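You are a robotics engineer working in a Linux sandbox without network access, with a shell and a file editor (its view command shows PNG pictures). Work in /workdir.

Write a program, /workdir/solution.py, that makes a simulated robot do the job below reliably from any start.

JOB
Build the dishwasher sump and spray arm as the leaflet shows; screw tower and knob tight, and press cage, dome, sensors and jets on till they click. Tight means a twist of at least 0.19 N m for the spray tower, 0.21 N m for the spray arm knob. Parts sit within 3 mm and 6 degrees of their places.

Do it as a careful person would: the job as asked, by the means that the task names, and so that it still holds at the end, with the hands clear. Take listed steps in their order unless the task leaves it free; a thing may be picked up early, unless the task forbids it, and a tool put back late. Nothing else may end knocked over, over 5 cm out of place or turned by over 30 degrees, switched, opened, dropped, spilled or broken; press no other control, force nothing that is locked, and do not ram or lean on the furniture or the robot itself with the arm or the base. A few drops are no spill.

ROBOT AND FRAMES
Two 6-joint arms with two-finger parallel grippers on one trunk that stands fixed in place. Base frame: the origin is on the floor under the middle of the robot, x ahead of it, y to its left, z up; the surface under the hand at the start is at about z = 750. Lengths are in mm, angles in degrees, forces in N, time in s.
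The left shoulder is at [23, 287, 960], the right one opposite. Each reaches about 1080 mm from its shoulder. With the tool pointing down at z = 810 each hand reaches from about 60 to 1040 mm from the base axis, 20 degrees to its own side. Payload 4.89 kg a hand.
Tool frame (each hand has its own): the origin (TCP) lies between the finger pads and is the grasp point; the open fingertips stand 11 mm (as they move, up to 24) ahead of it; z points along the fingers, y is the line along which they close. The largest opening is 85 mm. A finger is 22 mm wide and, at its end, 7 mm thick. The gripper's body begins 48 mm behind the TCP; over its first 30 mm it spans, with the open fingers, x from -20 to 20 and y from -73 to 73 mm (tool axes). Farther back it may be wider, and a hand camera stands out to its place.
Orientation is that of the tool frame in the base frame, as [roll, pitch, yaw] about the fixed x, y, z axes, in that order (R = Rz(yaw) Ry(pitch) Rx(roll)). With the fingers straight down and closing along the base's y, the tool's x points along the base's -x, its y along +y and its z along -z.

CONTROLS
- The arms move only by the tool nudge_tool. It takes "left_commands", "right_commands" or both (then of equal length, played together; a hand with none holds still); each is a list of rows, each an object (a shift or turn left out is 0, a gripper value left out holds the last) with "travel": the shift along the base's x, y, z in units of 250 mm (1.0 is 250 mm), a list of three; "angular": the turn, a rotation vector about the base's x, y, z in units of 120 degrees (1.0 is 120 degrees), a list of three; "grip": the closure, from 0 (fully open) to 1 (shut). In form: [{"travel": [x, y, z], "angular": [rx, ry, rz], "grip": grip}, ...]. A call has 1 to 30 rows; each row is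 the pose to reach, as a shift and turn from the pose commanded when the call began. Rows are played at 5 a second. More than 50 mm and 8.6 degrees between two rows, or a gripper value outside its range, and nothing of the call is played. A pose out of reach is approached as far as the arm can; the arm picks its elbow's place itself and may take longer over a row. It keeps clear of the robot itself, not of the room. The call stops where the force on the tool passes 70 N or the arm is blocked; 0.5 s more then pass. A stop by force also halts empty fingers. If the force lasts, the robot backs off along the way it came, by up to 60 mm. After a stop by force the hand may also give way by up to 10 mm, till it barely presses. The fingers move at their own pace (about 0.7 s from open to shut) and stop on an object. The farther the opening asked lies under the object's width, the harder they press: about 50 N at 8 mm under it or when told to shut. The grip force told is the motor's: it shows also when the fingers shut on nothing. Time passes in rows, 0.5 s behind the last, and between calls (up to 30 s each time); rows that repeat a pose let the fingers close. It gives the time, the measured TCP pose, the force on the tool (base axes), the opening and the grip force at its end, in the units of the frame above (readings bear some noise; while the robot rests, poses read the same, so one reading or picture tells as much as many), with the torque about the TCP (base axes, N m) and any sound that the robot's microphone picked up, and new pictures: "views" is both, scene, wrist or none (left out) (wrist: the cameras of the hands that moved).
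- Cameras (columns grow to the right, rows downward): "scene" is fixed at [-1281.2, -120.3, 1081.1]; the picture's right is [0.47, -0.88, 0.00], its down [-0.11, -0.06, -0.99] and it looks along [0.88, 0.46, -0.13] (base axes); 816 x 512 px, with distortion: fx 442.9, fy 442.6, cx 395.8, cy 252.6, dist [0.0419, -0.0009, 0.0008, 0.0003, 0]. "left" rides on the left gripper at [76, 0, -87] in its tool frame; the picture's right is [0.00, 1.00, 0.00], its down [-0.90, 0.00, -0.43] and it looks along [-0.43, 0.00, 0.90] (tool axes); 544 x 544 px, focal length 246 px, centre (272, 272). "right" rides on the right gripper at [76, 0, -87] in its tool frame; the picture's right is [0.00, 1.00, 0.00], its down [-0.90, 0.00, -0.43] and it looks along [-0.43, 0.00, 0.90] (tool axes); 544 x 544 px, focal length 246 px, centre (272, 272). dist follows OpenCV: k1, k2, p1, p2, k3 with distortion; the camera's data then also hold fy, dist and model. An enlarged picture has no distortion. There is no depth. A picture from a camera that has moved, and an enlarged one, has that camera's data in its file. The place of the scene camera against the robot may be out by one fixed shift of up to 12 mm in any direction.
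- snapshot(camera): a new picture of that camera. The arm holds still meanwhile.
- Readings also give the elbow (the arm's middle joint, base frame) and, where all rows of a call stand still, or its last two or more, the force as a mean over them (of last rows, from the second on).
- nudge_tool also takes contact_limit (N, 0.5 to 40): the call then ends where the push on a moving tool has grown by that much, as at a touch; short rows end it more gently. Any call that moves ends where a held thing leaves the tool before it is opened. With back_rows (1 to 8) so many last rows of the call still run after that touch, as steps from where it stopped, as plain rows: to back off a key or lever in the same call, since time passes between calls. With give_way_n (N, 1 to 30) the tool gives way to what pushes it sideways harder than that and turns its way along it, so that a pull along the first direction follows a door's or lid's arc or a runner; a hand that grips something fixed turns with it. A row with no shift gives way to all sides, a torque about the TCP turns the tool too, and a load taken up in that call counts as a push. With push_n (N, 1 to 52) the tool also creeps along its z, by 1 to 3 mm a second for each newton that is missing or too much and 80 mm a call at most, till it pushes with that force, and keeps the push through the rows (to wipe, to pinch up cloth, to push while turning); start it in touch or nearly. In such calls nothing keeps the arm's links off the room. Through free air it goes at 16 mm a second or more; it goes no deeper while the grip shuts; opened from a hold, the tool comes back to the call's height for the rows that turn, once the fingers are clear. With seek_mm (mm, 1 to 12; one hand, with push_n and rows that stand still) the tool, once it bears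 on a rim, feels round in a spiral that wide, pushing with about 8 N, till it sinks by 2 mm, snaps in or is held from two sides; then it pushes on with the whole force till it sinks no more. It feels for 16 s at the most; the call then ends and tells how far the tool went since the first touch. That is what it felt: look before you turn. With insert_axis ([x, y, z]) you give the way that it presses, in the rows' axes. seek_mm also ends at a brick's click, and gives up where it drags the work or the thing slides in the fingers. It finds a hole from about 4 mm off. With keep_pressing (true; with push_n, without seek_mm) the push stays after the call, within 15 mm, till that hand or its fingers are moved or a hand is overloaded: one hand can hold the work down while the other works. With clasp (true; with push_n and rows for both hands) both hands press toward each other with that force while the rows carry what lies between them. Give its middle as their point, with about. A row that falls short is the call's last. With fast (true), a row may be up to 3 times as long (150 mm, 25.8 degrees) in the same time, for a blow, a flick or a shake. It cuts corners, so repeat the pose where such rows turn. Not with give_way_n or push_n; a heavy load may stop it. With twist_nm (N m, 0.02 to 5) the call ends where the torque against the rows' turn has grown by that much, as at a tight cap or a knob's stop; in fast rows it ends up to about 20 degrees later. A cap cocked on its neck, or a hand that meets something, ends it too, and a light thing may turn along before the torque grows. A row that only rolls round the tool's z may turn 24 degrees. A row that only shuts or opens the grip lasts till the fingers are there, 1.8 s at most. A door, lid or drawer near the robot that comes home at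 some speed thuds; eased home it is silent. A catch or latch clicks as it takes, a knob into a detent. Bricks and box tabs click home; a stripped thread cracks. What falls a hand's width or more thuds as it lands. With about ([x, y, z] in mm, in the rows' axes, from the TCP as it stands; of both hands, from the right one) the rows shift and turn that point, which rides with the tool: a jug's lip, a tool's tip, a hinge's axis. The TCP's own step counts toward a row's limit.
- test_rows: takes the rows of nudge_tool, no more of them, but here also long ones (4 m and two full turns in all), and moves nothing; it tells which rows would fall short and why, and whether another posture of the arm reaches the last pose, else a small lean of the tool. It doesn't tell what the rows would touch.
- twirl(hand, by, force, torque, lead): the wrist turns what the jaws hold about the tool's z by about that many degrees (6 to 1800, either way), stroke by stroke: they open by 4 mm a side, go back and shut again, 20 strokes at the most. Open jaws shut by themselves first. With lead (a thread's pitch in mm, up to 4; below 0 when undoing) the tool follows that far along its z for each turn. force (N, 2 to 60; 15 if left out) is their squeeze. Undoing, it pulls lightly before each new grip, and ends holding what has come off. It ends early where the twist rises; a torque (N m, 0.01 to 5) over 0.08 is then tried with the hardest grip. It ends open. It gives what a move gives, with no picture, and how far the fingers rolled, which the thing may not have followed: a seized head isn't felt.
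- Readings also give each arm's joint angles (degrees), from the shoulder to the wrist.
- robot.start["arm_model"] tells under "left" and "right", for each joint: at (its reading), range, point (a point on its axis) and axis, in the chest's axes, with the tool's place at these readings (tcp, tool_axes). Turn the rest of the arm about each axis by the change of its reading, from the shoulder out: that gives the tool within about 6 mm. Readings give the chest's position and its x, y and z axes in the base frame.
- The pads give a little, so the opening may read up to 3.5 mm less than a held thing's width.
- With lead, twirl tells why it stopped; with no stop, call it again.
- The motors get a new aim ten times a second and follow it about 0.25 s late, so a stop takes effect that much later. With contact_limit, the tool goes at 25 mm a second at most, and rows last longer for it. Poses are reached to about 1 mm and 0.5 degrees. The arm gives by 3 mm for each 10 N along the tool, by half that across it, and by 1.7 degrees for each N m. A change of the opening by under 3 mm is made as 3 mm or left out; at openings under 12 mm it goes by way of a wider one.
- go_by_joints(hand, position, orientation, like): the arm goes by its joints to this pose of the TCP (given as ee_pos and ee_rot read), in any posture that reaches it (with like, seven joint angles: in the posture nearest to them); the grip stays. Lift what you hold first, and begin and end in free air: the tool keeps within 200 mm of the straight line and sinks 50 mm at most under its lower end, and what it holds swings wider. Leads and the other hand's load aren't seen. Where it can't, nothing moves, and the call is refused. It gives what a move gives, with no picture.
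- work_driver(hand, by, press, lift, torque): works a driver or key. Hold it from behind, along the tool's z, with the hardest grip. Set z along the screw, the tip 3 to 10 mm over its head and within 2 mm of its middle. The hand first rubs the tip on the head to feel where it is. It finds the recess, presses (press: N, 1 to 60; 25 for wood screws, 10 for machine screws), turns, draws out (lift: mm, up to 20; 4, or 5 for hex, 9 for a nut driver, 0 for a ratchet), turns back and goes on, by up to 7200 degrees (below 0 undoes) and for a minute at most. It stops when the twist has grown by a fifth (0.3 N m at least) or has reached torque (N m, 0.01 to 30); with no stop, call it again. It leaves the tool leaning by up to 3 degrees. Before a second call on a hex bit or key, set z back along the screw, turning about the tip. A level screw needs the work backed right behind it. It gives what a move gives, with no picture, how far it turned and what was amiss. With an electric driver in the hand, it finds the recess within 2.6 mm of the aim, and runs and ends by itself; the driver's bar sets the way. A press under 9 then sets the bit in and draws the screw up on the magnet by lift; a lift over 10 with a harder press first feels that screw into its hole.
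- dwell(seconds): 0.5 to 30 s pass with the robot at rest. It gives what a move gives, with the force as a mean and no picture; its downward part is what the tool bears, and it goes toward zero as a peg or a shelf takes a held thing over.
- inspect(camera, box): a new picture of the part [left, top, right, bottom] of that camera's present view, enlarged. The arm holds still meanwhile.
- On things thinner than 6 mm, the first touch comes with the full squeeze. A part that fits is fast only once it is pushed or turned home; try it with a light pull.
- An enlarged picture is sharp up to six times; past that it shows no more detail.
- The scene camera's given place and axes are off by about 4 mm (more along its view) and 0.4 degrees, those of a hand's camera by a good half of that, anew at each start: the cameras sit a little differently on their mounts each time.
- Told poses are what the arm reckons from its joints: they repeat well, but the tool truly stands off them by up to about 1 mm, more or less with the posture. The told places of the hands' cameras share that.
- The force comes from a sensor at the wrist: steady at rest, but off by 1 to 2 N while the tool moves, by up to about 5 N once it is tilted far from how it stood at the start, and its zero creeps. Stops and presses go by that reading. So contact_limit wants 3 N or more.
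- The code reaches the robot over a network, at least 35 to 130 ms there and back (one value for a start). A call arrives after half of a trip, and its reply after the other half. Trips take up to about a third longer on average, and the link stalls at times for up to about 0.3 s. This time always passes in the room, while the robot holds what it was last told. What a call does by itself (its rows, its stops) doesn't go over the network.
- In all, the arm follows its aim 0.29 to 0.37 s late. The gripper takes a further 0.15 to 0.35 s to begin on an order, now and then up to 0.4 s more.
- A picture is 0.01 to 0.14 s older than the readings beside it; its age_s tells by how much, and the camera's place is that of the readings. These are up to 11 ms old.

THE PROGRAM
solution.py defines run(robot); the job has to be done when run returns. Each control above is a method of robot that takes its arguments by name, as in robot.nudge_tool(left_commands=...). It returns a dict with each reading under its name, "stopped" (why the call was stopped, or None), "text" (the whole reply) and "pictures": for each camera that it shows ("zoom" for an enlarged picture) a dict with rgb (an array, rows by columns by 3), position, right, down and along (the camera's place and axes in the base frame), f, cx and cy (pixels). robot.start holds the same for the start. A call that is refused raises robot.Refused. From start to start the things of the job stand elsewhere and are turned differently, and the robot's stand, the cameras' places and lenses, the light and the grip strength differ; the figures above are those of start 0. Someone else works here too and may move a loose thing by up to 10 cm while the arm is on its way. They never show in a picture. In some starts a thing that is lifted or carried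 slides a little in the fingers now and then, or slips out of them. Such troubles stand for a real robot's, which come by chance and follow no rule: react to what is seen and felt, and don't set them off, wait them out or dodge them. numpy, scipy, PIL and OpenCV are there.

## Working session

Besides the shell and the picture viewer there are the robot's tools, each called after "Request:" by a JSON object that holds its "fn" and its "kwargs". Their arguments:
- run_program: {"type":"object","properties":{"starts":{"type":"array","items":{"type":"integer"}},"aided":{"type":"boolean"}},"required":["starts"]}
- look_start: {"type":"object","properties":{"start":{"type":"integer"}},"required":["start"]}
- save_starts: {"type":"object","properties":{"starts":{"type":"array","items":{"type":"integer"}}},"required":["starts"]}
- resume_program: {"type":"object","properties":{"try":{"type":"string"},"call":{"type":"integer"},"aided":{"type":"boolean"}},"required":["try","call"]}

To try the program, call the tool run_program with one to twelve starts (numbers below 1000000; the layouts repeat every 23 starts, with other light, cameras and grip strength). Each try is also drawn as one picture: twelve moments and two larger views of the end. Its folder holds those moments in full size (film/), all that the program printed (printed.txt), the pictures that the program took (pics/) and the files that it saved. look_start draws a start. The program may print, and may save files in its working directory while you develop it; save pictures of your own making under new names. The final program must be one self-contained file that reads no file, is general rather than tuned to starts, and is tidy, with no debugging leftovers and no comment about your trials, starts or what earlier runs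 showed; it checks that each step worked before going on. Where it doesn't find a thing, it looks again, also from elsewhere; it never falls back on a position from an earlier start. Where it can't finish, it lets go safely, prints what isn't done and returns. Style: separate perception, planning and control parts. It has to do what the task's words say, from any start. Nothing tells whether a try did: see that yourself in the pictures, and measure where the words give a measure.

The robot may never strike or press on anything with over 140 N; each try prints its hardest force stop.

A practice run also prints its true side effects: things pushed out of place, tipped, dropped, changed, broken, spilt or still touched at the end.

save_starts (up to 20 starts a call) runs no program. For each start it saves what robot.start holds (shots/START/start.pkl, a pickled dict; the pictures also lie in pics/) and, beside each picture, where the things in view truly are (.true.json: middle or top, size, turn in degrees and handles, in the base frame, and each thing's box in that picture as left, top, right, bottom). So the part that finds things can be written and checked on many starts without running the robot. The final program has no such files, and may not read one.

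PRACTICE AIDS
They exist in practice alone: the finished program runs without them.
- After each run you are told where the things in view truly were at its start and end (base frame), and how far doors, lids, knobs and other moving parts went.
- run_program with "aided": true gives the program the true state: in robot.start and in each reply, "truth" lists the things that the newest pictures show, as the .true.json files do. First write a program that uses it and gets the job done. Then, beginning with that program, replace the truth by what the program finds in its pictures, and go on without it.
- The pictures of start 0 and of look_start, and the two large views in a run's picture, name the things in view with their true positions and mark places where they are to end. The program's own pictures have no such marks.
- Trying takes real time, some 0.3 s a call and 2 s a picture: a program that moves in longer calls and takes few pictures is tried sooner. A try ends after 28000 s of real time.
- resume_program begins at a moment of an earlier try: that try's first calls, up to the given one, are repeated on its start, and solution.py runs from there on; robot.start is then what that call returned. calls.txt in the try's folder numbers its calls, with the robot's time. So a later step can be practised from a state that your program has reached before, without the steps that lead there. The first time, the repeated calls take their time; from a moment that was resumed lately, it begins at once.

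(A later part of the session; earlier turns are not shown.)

```bash
cd /workdir; ls; wc -l src/*.py *.py
```

```text
__pycache__
build.py
dev.py
exp1.py
exp2.py
exp3.py
exp4.py
exp5.py
exp6.py
exp7.py
exp8.py
exph.py
fit_h.py
fitdev.py
geo.py
mont.py
pics
runs
shots
solution.py
src
start0
t1.py
t2.py
t3.py
t4.py
t5.py
t6.py
t7.py
tmp
truth.py
vis.py
   274 src/a_geometry.py
   127 src/b_models.py
   207 src/c_perception.py
    89 src/d_planning.py
    75 src/e_control.py
     7 build.py
    55 dev.py
    87 exp1.py
    22 exp2.py
     8 exp3.py
    38 exp4.py
    26 exp5.py
    31 exp6.py
    43 exp7.py
    19 exp8.py
    74 exph.py
    38 fit_h.py
    27 fitdev.py
    17 geo.py
    14 mont.py
   873 solution.py
    18 t1.py
     4 t2.py
    14 t3.py
    13 t4.py
    11 t5.py
     7 t6.py
    38 t7.py
     7 truth.py
    29 vis.py
  2292 total
```

```bash
cd /workdir; cat src/a_geometry.py src/b_models.py
```

```text
"""Builds the dishwasher sump and spray arm, step by step as the leaflet shows.

The file has five parts: geometry, models of the things, perception (hand cameras only),
planning (grips, viewpoints, clearance) and control, followed by the job itself.
Lengths are in mm, angles in degrees, forces in N; poses are 4 x 4 matrices.
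"""
import itertools
import math
from dataclasses import dataclass

import cv2
import numpy as np
from scipy.spatial.transform import Rotation

# ======================================================================================
# Geometry
# ======================================================================================

X, Y, Z = np.eye(3)


def unit(vectors):
    vectors = np.asarray(vectors, float)
    return vectors / np.maximum(np.linalg.norm(vectors, axis=-1, keepdims=True), 1e-9)


def shift(*offset):
    pose = np.eye(4)
    pose[:3, 3] = np.hstack(offset)
    return pose


def turn(vector, about=None):
    """Pose that turns by a rotation vector, about the origin or a given point."""
    pose = np.eye(4)
    pose[:3, :3] = cv2.Rodrigues(np.radians(np.asarray(vector, float)))[0]
    if about is not None:
        pose[:3, 3] = about - pose[:3, :3] @ about
    return pose


def inverse(pose):
    return np.linalg.inv(pose)


def carry(pose, points):
    return np.asarray(points, float) @ pose[:3, :3].T + pose[:3, 3]


def origin(pose):
    return pose[:3, 3].copy()


def rotation_vector(pose):
    return Rotation.from_matrix(pose[:3, :3]).as_rotvec(degrees=True)


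def heading(pose):
    """Direction of a pose's x axis, seen from above."""
    return math.degrees(math.atan2(pose[1, 0], pose[0, 0]))


def tilt(pose):
    """Angle between a pose's z axis and the vertical."""
    return math.degrees(math.acos(np.clip(pose[2, 2], -1, 1)))


def wrap(angle, period=360):
    return (angle + period / 2) % period - period / 2


def swing(start, end):
    """Rotation vector of the shortest turn from one direction to another."""
    axis = np.cross(start, end)
    if np.linalg.norm(axis) < 1e-9:
        axis = np.cross(start, X if abs(start[0]) < 0.9 else Y)
    return unit(axis) * math.degrees(math.acos(np.clip(np.dot(start, end), -1, 1)))


def level(pose):
    """The same pose with its z axis swung to the vertical."""
    return turn(swing(pose[:3, 2], Z), origin(pose)) @ pose


def ring(count, start=0.0):
    """Level unit vectors, evenly spread over a full turn."""
    angles = np.radians(start) + np.arange(count) * 2 * math.pi / count
    return np.stack([np.cos(angles), np.sin(angles), np.zeros(count)], axis=1)


def line(start, end, step):
    """Points along a line, the ends left out, and the line's direction at each."""
    count = max(1, round(np.linalg.norm(end - start) / step))
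    points = start + (np.arange(count)[:, None] + 0.5) / count * (end - start)
    return points, np.tile(unit(end - start), (count, 1))


def circle(centre, radius, step):
    """Points of a level circle and its tangents."""
    spokes = ring(int(np.clip(2 * math.pi * radius / step, 12, 160)))
    return centre + radius * spokes, np.cross(Z, spokes)


def stacked(pairs):
    """Joins a list of (points, directions)."""
    return tuple(np.vstack(column) for column in zip(*pairs))


class Lathe:
    """Solid of revolution about a vertical axis.

    The outline lists (radius, height) from the foot up. A bore (radius, from, to) is hollow.
    """

    def __init__(self, colour, outline, at=(0, 0), bore=None):
        self.colour, self.bore = colour, bore
        self.radii, self.heights = np.array(outline, float).T
        self.foot = np.array([*at, 0.0])
        self.centre = self.foot + Z * (self.heights[0] + self.heights[-1]) / 2
        self.reach = math.hypot(self.radii.max(), np.ptp(self.heights) / 2)

    def contains(self, points, skin):
        radius = np.hypot(points[..., 0] - self.foot[0], points[..., 1] - self.foot[1])
        height = points[..., 2]
        inside = (radius < np.interp(height, self.heights, self.radii) - skin) \
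            & (height > self.heights[0] + skin) & (height < self.heights[-1] - skin)
        if self.bore:
            width, low, high = self.bore
            inside &= (radius > width + skin) | (height < low - skin) | (height > high + skin)
        return inside

    def edges(self, eye, step):
        """Creases, and the outline as seen from the eye: points and tangents."""
        corners = list(zip(self.radii, self.heights))
        rims = [corner for corner in corners if corner[0] > 0]
        if self.bore:
            rims += [(self.bore[0], height) for height in self.bore[1:]]
        found = [circle(self.foot + Z * height, radius, step) for radius, height in rims]
        sight = eye - self.foot
        distance, bearing = math.hypot(*sight[:2]) + 1e-6, math.atan2(sight[1], sight[0])
        for (r0, z0), (r1, z1) in zip(corners, corners[1:]):
            if z1 - z0 < 2:
                continue
            cosine = (r0 + (r1 - r0) / (z1 - z0) * (sight[2] - z0)) / distance
            for side in (-1, 1) if abs(cosine) < 0.98 else ():
                angle = bearing + side * math.acos(cosine)
                spoke = np.array([math.cos(angle), math.sin(angle), 0])
                found.append(line(self.foot + r0 * spoke + z0 * Z, self.foot + r1 * spoke + z1 * Z, step))
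        return stacked(found)

    def surface(self, step):
        """Points spread over the outside, and the normals there."""
        bore, low, high = self.bore or (0, math.inf, -math.inf)
        corners = [(bore if low <= self.heights[0] else 0, self.heights[0]),
                   *zip(self.radii, self.heights),
                   (bore if high >= self.heights[-1] else 0, self.heights[-1])]
        found = []
        for start, end in zip(np.array(corners), np.array(corners[1:])):
            if np.linalg.norm(end - start) < 0.1:
                continue
            for (radius, height), (outward, upward) in zip(*line(start, end, step)):
                spokes = ring(max(3, round(2 * math.pi * radius / step)), 7 * height)
                found.append((self.foot + radius * spokes + height * Z, upward * spokes - outward * Z))
        return stacked(found)


class Prism:
    """Upright prism over a convex outline, with round holes (x, y, radius) through it."""

    def __init__(self, colour, outline, low, high, holes=()):
        self.colour, self.low, self.high, self.holes = colour, low, high, holes
        outline = cv2.convexHull(np.array(outline, np.float32), clockwise=False)[:, 0].astype(float)
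        self.corners = np.column_stack([outline, np.zeros(len(outline))])
        self.sides = list(zip(self.corners, np.roll(self.corners, -1, axis=0)))
        self.normals = np.array([unit(np.cross(end - start, Z)) for start, end in self.sides])
        self.offsets = (self.normals * self.corners).sum(axis=1)
        self.centre = (self.corners.min(axis=0) + self.corners.max(axis=0) + Z * (low + high)) / 2
        self.reach = np.linalg.norm(self.corners + Z * low - self.centre, axis=1).max()

    def covers(self, points, skin):
        inside = (points @ self.normals.T < self.offsets - skin).all(axis=-1)
        for x, y, radius in self.holes:
            inside &= np.hypot(points[..., 0] - x, points[..., 1] - y) > radius + skin
        return inside

    def contains(self, points, skin):
        return self.covers(points, skin) & (points[..., 2] > self.low + skin) & (points[..., 2] < self.high - skin)

    def edges(self, eye, step):
        found = []
        for height in (self.low, self.high):
            found += [line(start + Z * height, end + Z * height, step) for start, end in self.sides]
            found += [circle(np.array([x, y, height]), radius, step) for x, y, radius in self.holes]
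        if len(self.corners) == 4:
            found += [line(corner + Z * self.low, corner + Z * self.high, step) for corner in self.corners]
        return stacked(found)

    def surface(self, step):
        low, high = self.corners.min(axis=0), self.corners.max(axis=0)
        xs, ys, zs = (line(a * X, b * X, step)[0][:, 0]
                      for a, b in zip((*low[:2], self.low), (*high[:2], self.high)))
        face = np.array([(x, y, 0) for x in xs for y in ys])
        face = face[self.covers(face, 0)]
        found = [(face + Z * height, np.tile(Z * side, (len(face), 1)))
                 for height, side in ((self.low, -1), (self.high, 1))]
        for (start, end), normal in zip(self.sides, self.normals):
            for height in zs:
                points = line(start + Z * height, end + Z * height, step)[0]
                found.append((points, np.tile(normal, (len(points), 1))))
        return stacked(found)


def block(colour, xs, ys, zs):
    return Prism(colour, list(itertools.product(xs, ys)), *zs)


class Shape:
    """Solids that make up one rigid thing; its origin lies under the middle of its foot."""

    def __init__(self, *solids, step=2.0):
        self.solids, self.step = solids, step
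        faces = [solid.surface(step) for solid in solids]
        points, normals = stacked(faces)
        colours = np.repeat([solid.colour for solid in solids], [len(face[0]) for face in faces])
        outer = ~self.contains(points + 0.3 * normals, 0)
        self.points, self.normals, self.colours = points[outer], normals[outer], colours[outer]
        self.height = self.points[:, 2].max()
        self.radius = np.hypot(*self.points[:, :2].T).max()
        self.middle = Z * self.height / 2
        self.reach = np.linalg.norm(self.points - self.middle, axis=1).max()

    def contains(self, points, skin):
        return np.any([solid.contains(points, skin) for solid in self.solids], axis=0)

    def edges(self, eye):
        points, tangents = stacked([solid.edges(eye, self.step * 0.75) for solid in self.solids])
        outer = ~self.contains(points, 0.2)
        return points[outer], tangents[outer]

    def hides(self, points, eye):
        """Which of the points lie behind the shape, seen from the eye."""
        hidden = np.zeros(len(points), bool)
        rays = unit(eye - points)
        for solid in self.solids:
            offset = solid.centre - points
            along = (offset * rays).sum(axis=1)
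            chord = solid.reach ** 2 - (offset ** 2).sum(axis=1) + along ** 2
            chord = np.sqrt(np.maximum(chord, 0))
            near, far = np.maximum(along - chord, 0.5), along + chord
            open_rays = np.nonzero((far > near) & ~hidden)[0]
            fractions = np.linspace(0, 1, int(np.clip(2 * solid.reach, 16, 48))) ** 1.6
            depths = near[open_rays, None] + (far - near)[open_rays, None] * fractions
            probes = points[open_rays, None] + depths[..., None] * rays[open_rays, None]
            hidden[open_rays] = solid.contains(probes, 0.15).any(axis=1)
        return hidden


@dataclass(eq=False)
class Body:
    """A shape at a pose in the base frame."""
    shape: Shape
    pose: np.ndarray

    @property
    def middle(self):
        return carry(self.pose, self.shape.middle)

    @property
    def points(self):
        return carry(self.pose, self.shape.points)

    def hides(self, points, eye):
        local = inverse(self.pose)
        return self.shape.hides(carry(local, points), carry(local, eye))
from a_geometry import *  # DEV
# ======================================================================================
# Models of the things and of the hand
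# ======================================================================================

WELL, BOSS, FLOAT_PIN, BALL_CUP = (0, -56), (0, 22), (-70, -22), (-68, 40)
HEAT_PORT, TURBIDITY_PORT = (72, -20), (68, 40)
NIPPLES = (-175, -95, 95, 175)

HOUSING = Shape(
    Lathe("grey", [(108, 30), (108, 42), (107.2, 43)], bore=(103.8, 35, 43)),
    Lathe("grey", [(27.5, 35), (27.5, 52.3), (26.8, 53)], WELL, (24.5, 35, 53)),
    Lathe("grey", [(22, 35), (22, 56), (21, 57)], BOSS, (18.6, 49, 57)),
    Lathe("grey", [(3, 49), (3, 64.5), (1.6, 66)], BOSS),
    Lathe("grey", [(14.1, 35), (14.1, 47)], TURBIDITY_PORT, (10.9, 35, 47)),
    Lathe("grey", [(9.55, 35), (9.55, 47)], HEAT_PORT, (6.4, 35, 47)),
    Lathe("grey", [(16, 35), (16, 41), (13, 41), (13, 48), (12, 49)], BALL_CUP, (10, 43, 49)),
    Lathe("grey", [(18.5, 35), (18.5, 39), (15.5, 39), (15.5, 45), (14.7, 46)], FLOAT_PIN),
    Lathe("grey", [(4, 46), (4, 66.6), (2.6, 68)], FLOAT_PIN),
    step=3.0)

FLOAT = Shape(Lathe("yellow", [(13, 0), (13, 19), (12, 20)], bore=(4.5, 0, 20)))
BALL = Shape(Lathe("red", [(9.5 * math.sin(a), 9.5 - 9.5 * math.cos(a)) for a in np.linspace(0, math.pi, 9)]))
DOME = Shape(Lathe("green", [(18.5, 0), (18.5, 31.5), (16.7, 34), (0, 35)], bore=(16, 0, 31)))
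CAGE = Shape(Lathe("white", [(16, 0), (16, 24), (15.2, 25)], bore=(13.4, 0, 22)))
HEAT_SENSOR = Shape(
    Lathe("brass", [(5.2, 0), (6, 0.8), (6, 8)]),
    Lathe("brown", [(9, 8), (9, 23), (8, 24)]),
    *(block("steel", (x - 0.4, x + 0.4), (-2.3, 2.3), (24, 31)) for x in (-3, 3)),
    step=1.5)
TURBIDITY_SENSOR = Shape(
    Lathe("brass", [(9.7, 0), (10.5, 0.8), (10.5, 9)]),
    Lathe("black", [(14, 9), (14, 23), (13, 24)]),
    block("white", (-7, 7), (-4.5, 4.5), (24, 31)))
SCREEN = Shape(
    Prism("mesh", np.vstack([42 * ring(40) - 37 * Y, 37.5 * ring(40) + 41 * Y])[:, :2], 0, 1.5,
          holes=((0, -37, 28), (0, 41, 22.6))),
    block("black", (-20, 20), (-1, 5), (1.5, 14)),
    step=3.0)
DIVERTER = Shape(
    Prism("cream", 18 * ring(36)[:, :2], 0, 3, holes=((12, 0, 4), (0, 0, 3.5))),
    Lathe("cream", [(7, 3), (7, 20), (6, 21)], bore=(3.5, 3, 21)))
TOWER = Shape(
    Lathe("black", [(27.5, 0), (27.5, 17), (26.7, 18), (19, 18), (19, 21.5), (15, 25), (15, 43), (14, 44),
                    (8, 44), (8, 77.3), (6.3, 79)], bore=(22.5, 0, 12)),
    step=2.5)
FINE_FILTER = Shape(Lathe("mesh", [(24, 0), (24, 34)], bore=(21.3, 2, 34)), step=2.5)
COARSE_FILTER = Shape(
    Lathe("teal", [(19.3, 0), (20.5, 1.2), (20.5, 30), (27, 30), (27, 34), (26.2, 35)]),
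    block("teal", (-20, 20), (-4, 4), (35, 49)),
    step=2.5)
BEARING_RING = Shape(Lathe("gold", [(15, 0), (15, 7.4), (14.4, 8)], bore=(8.7, 0, 8)), step=1.5)
SPRAY_ARM = Shape(
    Lathe("grey", [(22, 0), (22, 17), (21, 18)], bore=(8.6, 0, 18)),
    *(Prism("grey", [(side * x, half * y) for x, y in ((14, 19), (70, 19), (196, 13), (206, 9), (210, 2))
                     for half in (-1, 1)], 3, 14) for side in (-1, 1)),
    *(Lathe("grey", [(4.5, 14), (4.5, 19.8), (3.3, 21)], (x, 0), (2, 20.9, 21)) for x in NIPPLES),
    step=2.5)
KNOB = Shape(Lathe("white", [(16, 0), (16, 14.7), (14.7, 16)], bore=(8.2, 0, 11)))
ORANGE_JET, BLUE_JET = (Shape(Lathe(colour, [(8.5, 0), (8.5, 11.5), (4.5, 15)], bore=(4.7, 0, 9)), step=1.5)
                        for colour in ("orange", "blue"))

TRAY_SIZE, TRAY_FLOOR, TRAY_RIM = np.array([250.0, 238.0]), 8.0, 13.0
TRAY = Shape(
    block("wood", (-122, 122), (-116, 116), (0, TRAY_FLOOR)),
    *(block("wood", (side * 122, side * 125), (-119, 119), (0, TRAY_RIM)) for side in (-1, 1)),
    *(block("wood", (-122, 122), (side * 116, side * 119), (0, TRAY_RIM)) for side in (-1, 1)),
    step=4.0)
BALL_HOLDER = Shape(Lathe("wood", [(12.5, 0), (12.5, 4)], bore=(10, 0, 4)))
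SENSOR_HOLDER = Shape(Lathe("wood", [(10, 0), (10, 6)], bore=(7, 0, 6)))


@dataclass(frozen=True, eq=False)
class Kind:
    """A kind of part: how it is held and how it is fitted."""
    name: str
    shape: Shape
    fit: str                    # "loose", "click" or "screw"
    width: float                # between the pads
    tips: tuple                 # heights of the fingertips over the part's foot, the best first
    entry: float                # how far it goes down from the first touch of its guide
    period: float = 0           # the turn after which it looks the same; 0 if it is round
    closing: float = None       # the direction that the fingers must close along, if there is one
    hold_at: tuple = (0, 0)


KINDS = {kind.name: kind for kind in (
    Kind("float", FLOAT, "loose", 26, (5, 8, 11), 22),
    Kind("ball", BALL, "loose", 19, (3.5, 5, 6.5), 6),
    Kind("dome", DOME, "click", 37, (12, 17, 22), 29),
    Kind("cage", CAGE, "click", 32, (7, 11, 15), 21),
    Kind("heat sensor", HEAT_SENSOR, "click", 18, (10.5, 13), 8, period=180),
    Kind("turbidity sensor", TURBIDITY_SENSOR, "click", 28, (11.5, 15), 9, period=180),
    Kind("screen", SCREEN, "loose", 40, (3.5, 6), 22, period=360, closing=0, hold_at=(0, 2)),
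    Kind("diverter disc", DIVERTER, "loose", 14, (10, 13), 17, period=360),
    Kind("tower", TOWER, "screw", 30, (27, 31), 25),
    Kind("fine filter", FINE_FILTER, "loose", 48, (20, 23), 18),
    Kind("coarse filter", COARSE_FILTER, "loose", 8, (37, 40), 30, period=180, closing=90),
    Kind("bearing ring", BEARING_RING, "loose", 30, (1.5, 3), 35),
    Kind("spray arm", SPRAY_ARM, "loose", 44, (3, 6), 27, period=180, closing=90),
    Kind("knob", KNOB, "screw", 32, (3, 6.5), 9),
    Kind("orange jet", ORANGE_JET, "click", 17, (2, 4, 6), 7),
    Kind("blue jet", BLUE_JET, "click", 17, (2, 4, 6), 7))}

FULL_OPENING = 85.0
FINGERS_DOWN = turn(Y * 180)


def fingertip(opening):
    """How far the fingertips stand ahead of the tool's origin."""
    return math.sqrt(57.15 ** 2 - (opening / 2 - 5.4) ** 2) - 32.4


def hand_boxes(opening):
    """The hand as boxes in the tool frame: rows of (x, y, z) ranges. The first two are the pads."""
    gap, tip = opening / 2, fingertip(opening)
    finger = [((-11, 11), (gap, gap + 7), (tip - 37, tip)),
              ((-11, 11), (gap + 7, gap + 14), (tip - 45, tip - 6)),
              ((-19, 19), (gap, min(gap + 40, 76)), (-48, tip - 42))]
    boxes = [(xs, sorted(side * y for y in ys), zs) for xs, ys, zs in finger for side in (-1, 1)]
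    boxes += [((-20, 20), (-75, 75), (-98, -48)), ((-38, 38), (-38, 38), (-240, -98)),
              ((-55, -37), (-18, 18), (-122, -82)), ((37, 98), (-15, 15), (-125, -80))]
    return np.array(boxes, float)


def hand_corners(opening):
    return np.array([list(itertools.product(*box)) for box in hand_boxes(opening)])
```

```bash
cd /workdir; cat src/c_perception.py src/d_planning.py
```

```text
from b_models import *  # DEV
# ======================================================================================
# Perception
# ======================================================================================


class Camera:
    """A hand's camera. Its mount (pose in the tool frame) is refined from pictures."""

    def __init__(self, picture, tool):
        told = np.eye(4)
        told[:3] = np.column_stack([picture[key] for key in ("right", "down", "along", "position")])
        told[:3, :3] = Rotation.from_matrix(told[:3, :3]).as_matrix()
        self.mount = inverse(tool) @ told
        self.focal = picture["f"]
        self.size = picture["rgb"].shape[0]


class View:
    """A picture of a hand's camera, with the pose and the opening of the hand at that moment."""

    def __init__(self, picture, camera, tool, opening):
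        self.camera, self.tool, self.opening = camera, tool, opening
        self.rgb = picture["rgb"]
        self.focal, self.centre = picture["f"], np.array([picture["cx"], picture["cy"]]) - 0.5
        blur = max(0.8, 0.25 * self.focal / camera.focal)
        self.smooth = cv2.GaussianBlur(self.rgb.astype(np.float32) / 255, (0, 0), blur)
        self.lab = cv2.cvtColor(self.smooth, cv2.COLOR_RGB2Lab) * np.float32([1, 1.3, 1.3])
        self.clear = np.ones(self.rgb.shape[:2], np.uint8)
        for corners in hand_corners(opening)[:7]:
            outline = cv2.convexHull(self.project(carry(tool, corners)).round().astype(np.int32))
            cv2.fillConvexPoly(self.clear, outline, 0)
        margin = 2 * round(3 * self.focal / camera.focal) + 1
        self.clear = cv2.erode(self.clear, np.ones((margin, margin), np.uint8), borderValue=0)
        self.maps = {}

    @property
    def pose(self):
        return self.tool @ self.camera.mount

    @property
    def eye(self):
        return origin(self.pose)

    def depth(self, points):
        return (points - self.eye) @ self.pose[:3, 2]

    def project(self, points):
        local = carry(inverse(self.pose), points)
        return self.centre + self.focal * local[..., :2] / np.maximum(local[..., 2:], 1)

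    def rays(self, pixels):
        slopes = (np.asarray(pixels, float) - self.centre) / self.focal
        return np.concatenate([slopes, np.ones_like(slopes[..., :1])], axis=-1) @ self.pose[:3, :3].T

    def on_level(self, pixels, height):
        """Where the rays through pixels meet a level plane."""
        rays = self.rays(pixels)
        return self.eye + rays * (height - self.eye[2]) / np.minimum(rays[..., 2:], -1e-3)

    def shows(self, points, screens=()):
        """Which points are in the picture, and behind neither the hand nor one of the given bodies."""
        pixels = self.project(points)
        shown = ((pixels > 0) & (pixels < len(self.rgb) - 1)).all(axis=-1)
        shown[shown] = self.clear[tuple(pixels[shown].round().astype(int).T[::-1])] > 0
        for body in screens:
            shown[shown] = ~body.hides(points[shown], self.eye)
        return shown

    def edge_map(self, blur):
        """Per pixel: the edge's strength times cosine and sine of twice its angle, and whether it is in clear view."""
        blur = 2 ** (round(2 * math.log2(max(blur, 0.7))) / 2)
        if blur not in self.maps:
            lab = cv2.GaussianBlur(self.lab, (0, 0), blur)
            dx, dy = (cv2.Sobel(lab, cv2.CV_32F, *order) * math.hypot(blur, 0.8) / 8 for order in ((1, 0), (0, 1)))
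            xx, yy, xy = (dx * dx).sum(axis=2), (dy * dy).sum(axis=2), (dx * dy).sum(axis=2)
            scale = self.clear / (xx + yy + 2.0)
            self.maps[blur] = np.dstack([(xx - yy) * scale, 2 * xy * scale, self.clear]).astype(np.float32)
        return self.maps[blur]


def sample(image, pixels):
    grid = np.asarray(pixels, np.float32)
    flat = grid.reshape(-1, grid.shape[-2], 2)
    values = cv2.remap(image, flat[..., 0], flat[..., 1], cv2.INTER_LINEAR, borderMode=cv2.BORDER_REPLICATE)
    return values.reshape(grid.shape[:-1] + image.shape[2:])


def visible_edges(body, view, others):
    """The body's edges that the view shows, in the body's frame."""
    points, tangents = body.shape.edges(carry(inverse(body.pose), view.eye))
    shown = view.shows(carry(body.pose, points), [body, *others])
    return points[shown], tangents[shown]


def match_edges(view, points, tangents, reach):
    """Seeks an edge of the picture within `reach` mm across each model edge.

    Gives the directions of search (base frame), how far along them the edge lies, and its contrast.
    """
    across = unit(np.cross(tangents, points - view.eye))
    pixel = float(np.median(view.depth(points))) / view.focal
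    step = max(0.5 * pixel, reach / 24)
    count = math.ceil(max(reach, 1.5 * pixel) / step) + 2
    offsets = np.arange(-count, count + 1) * step
    start = view.project(points)
    pace = view.project(points + across) - start
    profile = sample(view.lab, start[:, None] + offsets[None, :, None] * pace[:, None])
    contrast = np.linalg.norm(profile[:, 2:] - profile[:, :-2], axis=-1) * max(pixel, 0.2, step) / step
    before, middle, after = contrast[:, :-2], contrast[:, 1:-1], contrast[:, 2:]
    nearness = np.exp(-(offsets[2:-2] / offsets[-3]) ** 2)
    merit = np.where((middle >= before) & (middle >= after), np.sqrt(middle) * nearness, 0)
    best = np.arange(len(points)), merit.argmax(axis=1)
    bend = np.minimum(before[best] - 2 * middle[best] + after[best], -1e-6)
    distance = offsets[2:-2][best[1]] + step * np.clip(0.5 * (before[best] - after[best]) / bend, -0.5, 0.5)
    return across, distance, np.where(merit[best] > 0, middle[best], 0)


def align(body, views, freedom, reaches, others=(), axes=np.eye(3), camera=None):
    """Moves the body till its edges lie on those of the pictures.

    `freedom` tells how far the pose may be off, along and about `axes` (0 holds it);
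    `reaches` are the shrinking widths of the search. A given camera's mount is fitted too.
    """
    spread = np.hstack([freedom, (3, 3, 3, 0.4, 0.4, 0.4) if camera else np.zeros(6)])
    moved = np.zeros(12)
    for round_, reach in enumerate(reaches):
        if round_ % 3 == 0:
            edges = [visible_edges(body, view, others) for view in views]
        slopes, gaps, weights = [np.zeros((0, 12))], [np.zeros(0)], [np.zeros(0)]
        for view, (points, tangents) in zip(views, edges):
            if len(points) < 5:
                continue
            points = carry(body.pose, points)
            across, distance, contrast = match_edges(view, points, tangents @ body.pose[:3, :3].T, reach)
            mount = view.tool[:3, :3]
            slopes.append(np.hstack([
                across @ axes, np.radians(np.cross(points - body.middle, across)) @ axes,
                -across @ mount, -np.radians(np.cross(points - view.eye, across)) @ mount]))
            gaps.append(distance)
            weights.append(np.clip(contrast / 6 - 0.15, 0, 1))
        slopes, gaps, weights = np.vstack(slopes) * spread, np.hstack(gaps), np.hstack(weights)
        step = np.zeros(12)
        for _ in range(4):
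            trust = weights / (1 + ((gaps - slopes @ step) / max(0.15, reach / 4)) ** 2) / max(0.5, reach) ** 2
            step = np.linalg.solve(slopes.T @ (slopes * trust[:, None]) + np.eye(12),
                                   slopes.T @ (trust * gaps) - moved)
        moved += step
        step *= spread
        body.pose = shift(axes @ step[:3]) @ turn(axes @ step[3:6], body.middle) @ body.pose
        if camera:
            camera.mount = shift(step[6:9]) @ turn(step[9:], origin(camera.mount)) @ camera.mount


def grid(reach, step):
    """Level offsets that fill a disc."""
    line_ = np.arange(-(reach // step), reach // step + 1) * step
    offsets = np.array([(x, y, 0.0) for x in line_ for y in line_])
    return offsets[np.linalg.norm(offsets, axis=1) <= reach]


def thinned(count, *arrays):
    keep = np.linspace(0, len(arrays[0]) - 1, min(count, len(arrays[0]))).astype(int)
    return [array[keep] for array in arrays]


def edge_support(view, points, tangents, offsets, tolerance):
    """For each offset of some model edges: the mean support by the picture's edges, and the share in view."""
    moved = offsets[:, None] + points
    start = view.project(moved)
    dx, dy = np.moveaxis(unit(view.project(moved + tangents) - start), -1, 0)
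    blur = tolerance * view.focal / max(float(np.median(view.depth(moved))), 60)
    cosine, sine, clear = np.moveaxis(sample(view.edge_map(blur), start), -1, 0)
    share = clear.mean(axis=1)
    return (cosine * (dy * dy - dx * dx) - 2 * sine * dx * dy).mean(axis=1) / np.maximum(share, 0.6), share


def peaks(scores, places, count, distance):
    """Indices of the best scores whose places lie apart."""
    found, free = [], np.ones(len(scores), bool)
    while free.any() and len(found) < count:
        found.append(int(np.where(free, scores, -np.inf).argmax()))
        free &= np.linalg.norm(places - places[found[-1]], axis=1) > distance
    return found


def find_housing(view, table):
    """The housing in a view, and how well it fits: first its rim, then the turn that suits its ports."""
    centre = view.eye * (1, 1, 0) + Z * table
    offsets = grid(600, 6)
    rim, _ = edge_support(view, *circle(centre + Z * 43, 107, 12), offsets, 2.5)
    found = []
    for index in peaks(rim, offsets, 3, 60):
        body = Body(HOUSING, shift(centre + offsets[index]))
        points, tangents = thinned(400, *HOUSING.edges(carry(inverse(body.pose), view.eye)))
        tops = points[:, 2] > 42
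        nearby = grid(6, 3)
        trials = [(pose, edge_support(view, carry(pose, points[tops]), tangents[tops] @ pose[:3, :3].T, nearby, 1.5)[0])
                  for pose in (body.pose @ turn(Z * yaw) for yaw in range(0, 360, 4))]
        pose, support = max(trials, key=lambda trial: trial[1].max())
        body.pose = shift(nearby[support.argmax()]) @ pose
        align(body, [view], (10, 10, 5, 0, 0, 5), (4, 3, 3, 2, 2, 1.5))
        points, tangents = visible_edges(body, view, ())
        if len(points) > 100:
            support, _ = edge_support(view, carry(body.pose, points), tangents @ body.pose[:3, :3].T, np.zeros((1, 3)), 0.7)
            found.append((support[0], body))
    return max(found, key=lambda pair: pair[0], default=(0, None))
from c_perception import *  # DEV
# ======================================================================================
# Planning
# ======================================================================================


def tool_pose(position, yaw, lean=0.0):
    """Tool pose with the fingers down, then leant forward (away from the camera) and turned by yaw."""
    return shift(position) @ turn(Z * yaw) @ turn(-Y * lean) @ FINGERS_DOWN


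class Linkage:
    """Kinematics of one arm, from the model that the robot gives."""

    def __init__(self, model, chest):
        real = [index for index, axis in enumerate(model["axis"]) if any(axis)]
        self.at, self.range = np.array(model["at"])[real], np.array(model["range"])[real]
        self.points = carry(chest, np.array(model["point"])[real])
        self.axes = unit(np.array(model["axis"])[real] @ chest[:3, :3].T)
        self.tool = shift(model["tcp"])
        self.tool[:3, :3] = Rotation.from_matrix(np.array(model["tool_axes"]).T).as_matrix()
        self.tool = chest @ self.tool
        self.offset = (origin(self.tool) - self.points[0]) @ self.axes[1] * np.sign(
            self.axes[1] @ np.cross(Z, origin(self.tool) - self.points[0]))

    def bearing(self, position):
        """Direction of the arm's plane when the tool hangs at a position."""
        x, y, _ = position - self.points[0]
        return math.degrees(math.atan2(y, x) - math.asin(np.clip(self.offset / math.hypot(x, y), -1, 1)))

    def split(self, tool):
        """A tool's turn as its swing away from straight down and its yaw, within the wrist's range."""
        lean = swing(-Z, tool[:3, 2])
        yaw = heading(turn(-lean) @ tool @ FINGERS_DOWN)
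        bearing = self.bearing(origin(tool))
        return lean, bearing + wrap(yaw - bearing)

    def between(self, start, end, step, angle_step):
        """Poses along a straight way from one pose to another that the wrist can follow."""
        (lean0, yaw0), (lean1, yaw1) = self.split(start), self.split(end)
        way = origin(end) - origin(start)
        count = math.ceil(max(np.linalg.norm(way) / step,
                              (np.linalg.norm(lean1 - lean0) + abs(yaw1 - yaw0)) / angle_step, 1))
        return [shift(origin(start) + t * way) @ turn(lean0 + t * (lean1 - lean0))
                @ turn(Z * (yaw0 + t * (yaw1 - yaw0))) @ FINGERS_DOWN for t in np.arange(1, count + 1) / count]

    def forward(self, joints):
        pose, points, axes = np.eye(4), [], []
        for point, axis, angle in zip(self.points, self.axes, joints - self.at):
            points.append(carry(pose, point))
            axes.append(pose[:3, :3] @ axis)
            pose = pose @ turn(axis * angle, point)
        return pose @ self.tool, np.array(points), np.array(axes)

    def reach(self, tool):
        """The places of the joints with the tool at a pose; None if that is not within easy reach."""
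        joints = self.at.copy()
        swivel = self.bearing(origin(tool)) - self.bearing(origin(self.tool))
        joints[0] += swivel * self.axes[0][2]
        joints[5] += (self.split(tool)[1] - self.split(self.tool)[1] - swivel) * self.axes[5][2]
        for _ in range(40):
            pose, points, axes = self.forward(joints)
            miss = np.hstack([origin(tool) - origin(pose), 4 * rotation_vector(tool @ inverse(pose))])
            if np.linalg.norm(miss) < 1:
                within = (joints > self.range[:, 0] + 12) & (joints < self.range[:, 1] - 12)
                return points if within.all() and 20 < abs(joints[4]) < 160 else None
            slopes = np.hstack([np.radians(np.cross(axes, origin(pose) - points)), 4 * axes]).T
            step = np.linalg.solve(slopes.T @ slopes + 0.05 * np.eye(6), slopes.T @ miss)
            joints += step / max(1, np.abs(step).max() / 15)
            joints[2] = max(joints[2], 5)
        return None


def hand_clearance(tool, opening, points):
    """Least distance from the hand to any of the points."""
    if not len(points):
        return math.inf
    boxes = hand_boxes(opening)
    local = carry(inverse(tool), points)[:, None]
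    outside = np.maximum(np.maximum(boxes[..., 0] - local, local - boxes[..., 1]), 0)
    return math.sqrt((outside ** 2).sum(axis=-1).min())


def upright_grip(kind, yaw, lean, tips):
    """Tool pose in a part's frame that holds it with the pads' lowest corner at a height."""
    inset = 11 - 5 * min(1, abs(lean) / 30)
    crossing = np.array([math.copysign(11 - inset, lean), 0, fingertip(kind.width)])
    height = tips + inset * abs(math.sin(math.radians(lean)))
    return tool_pose((*kind.hold_at, height), yaw, lean) @ shift(-crossing)
```

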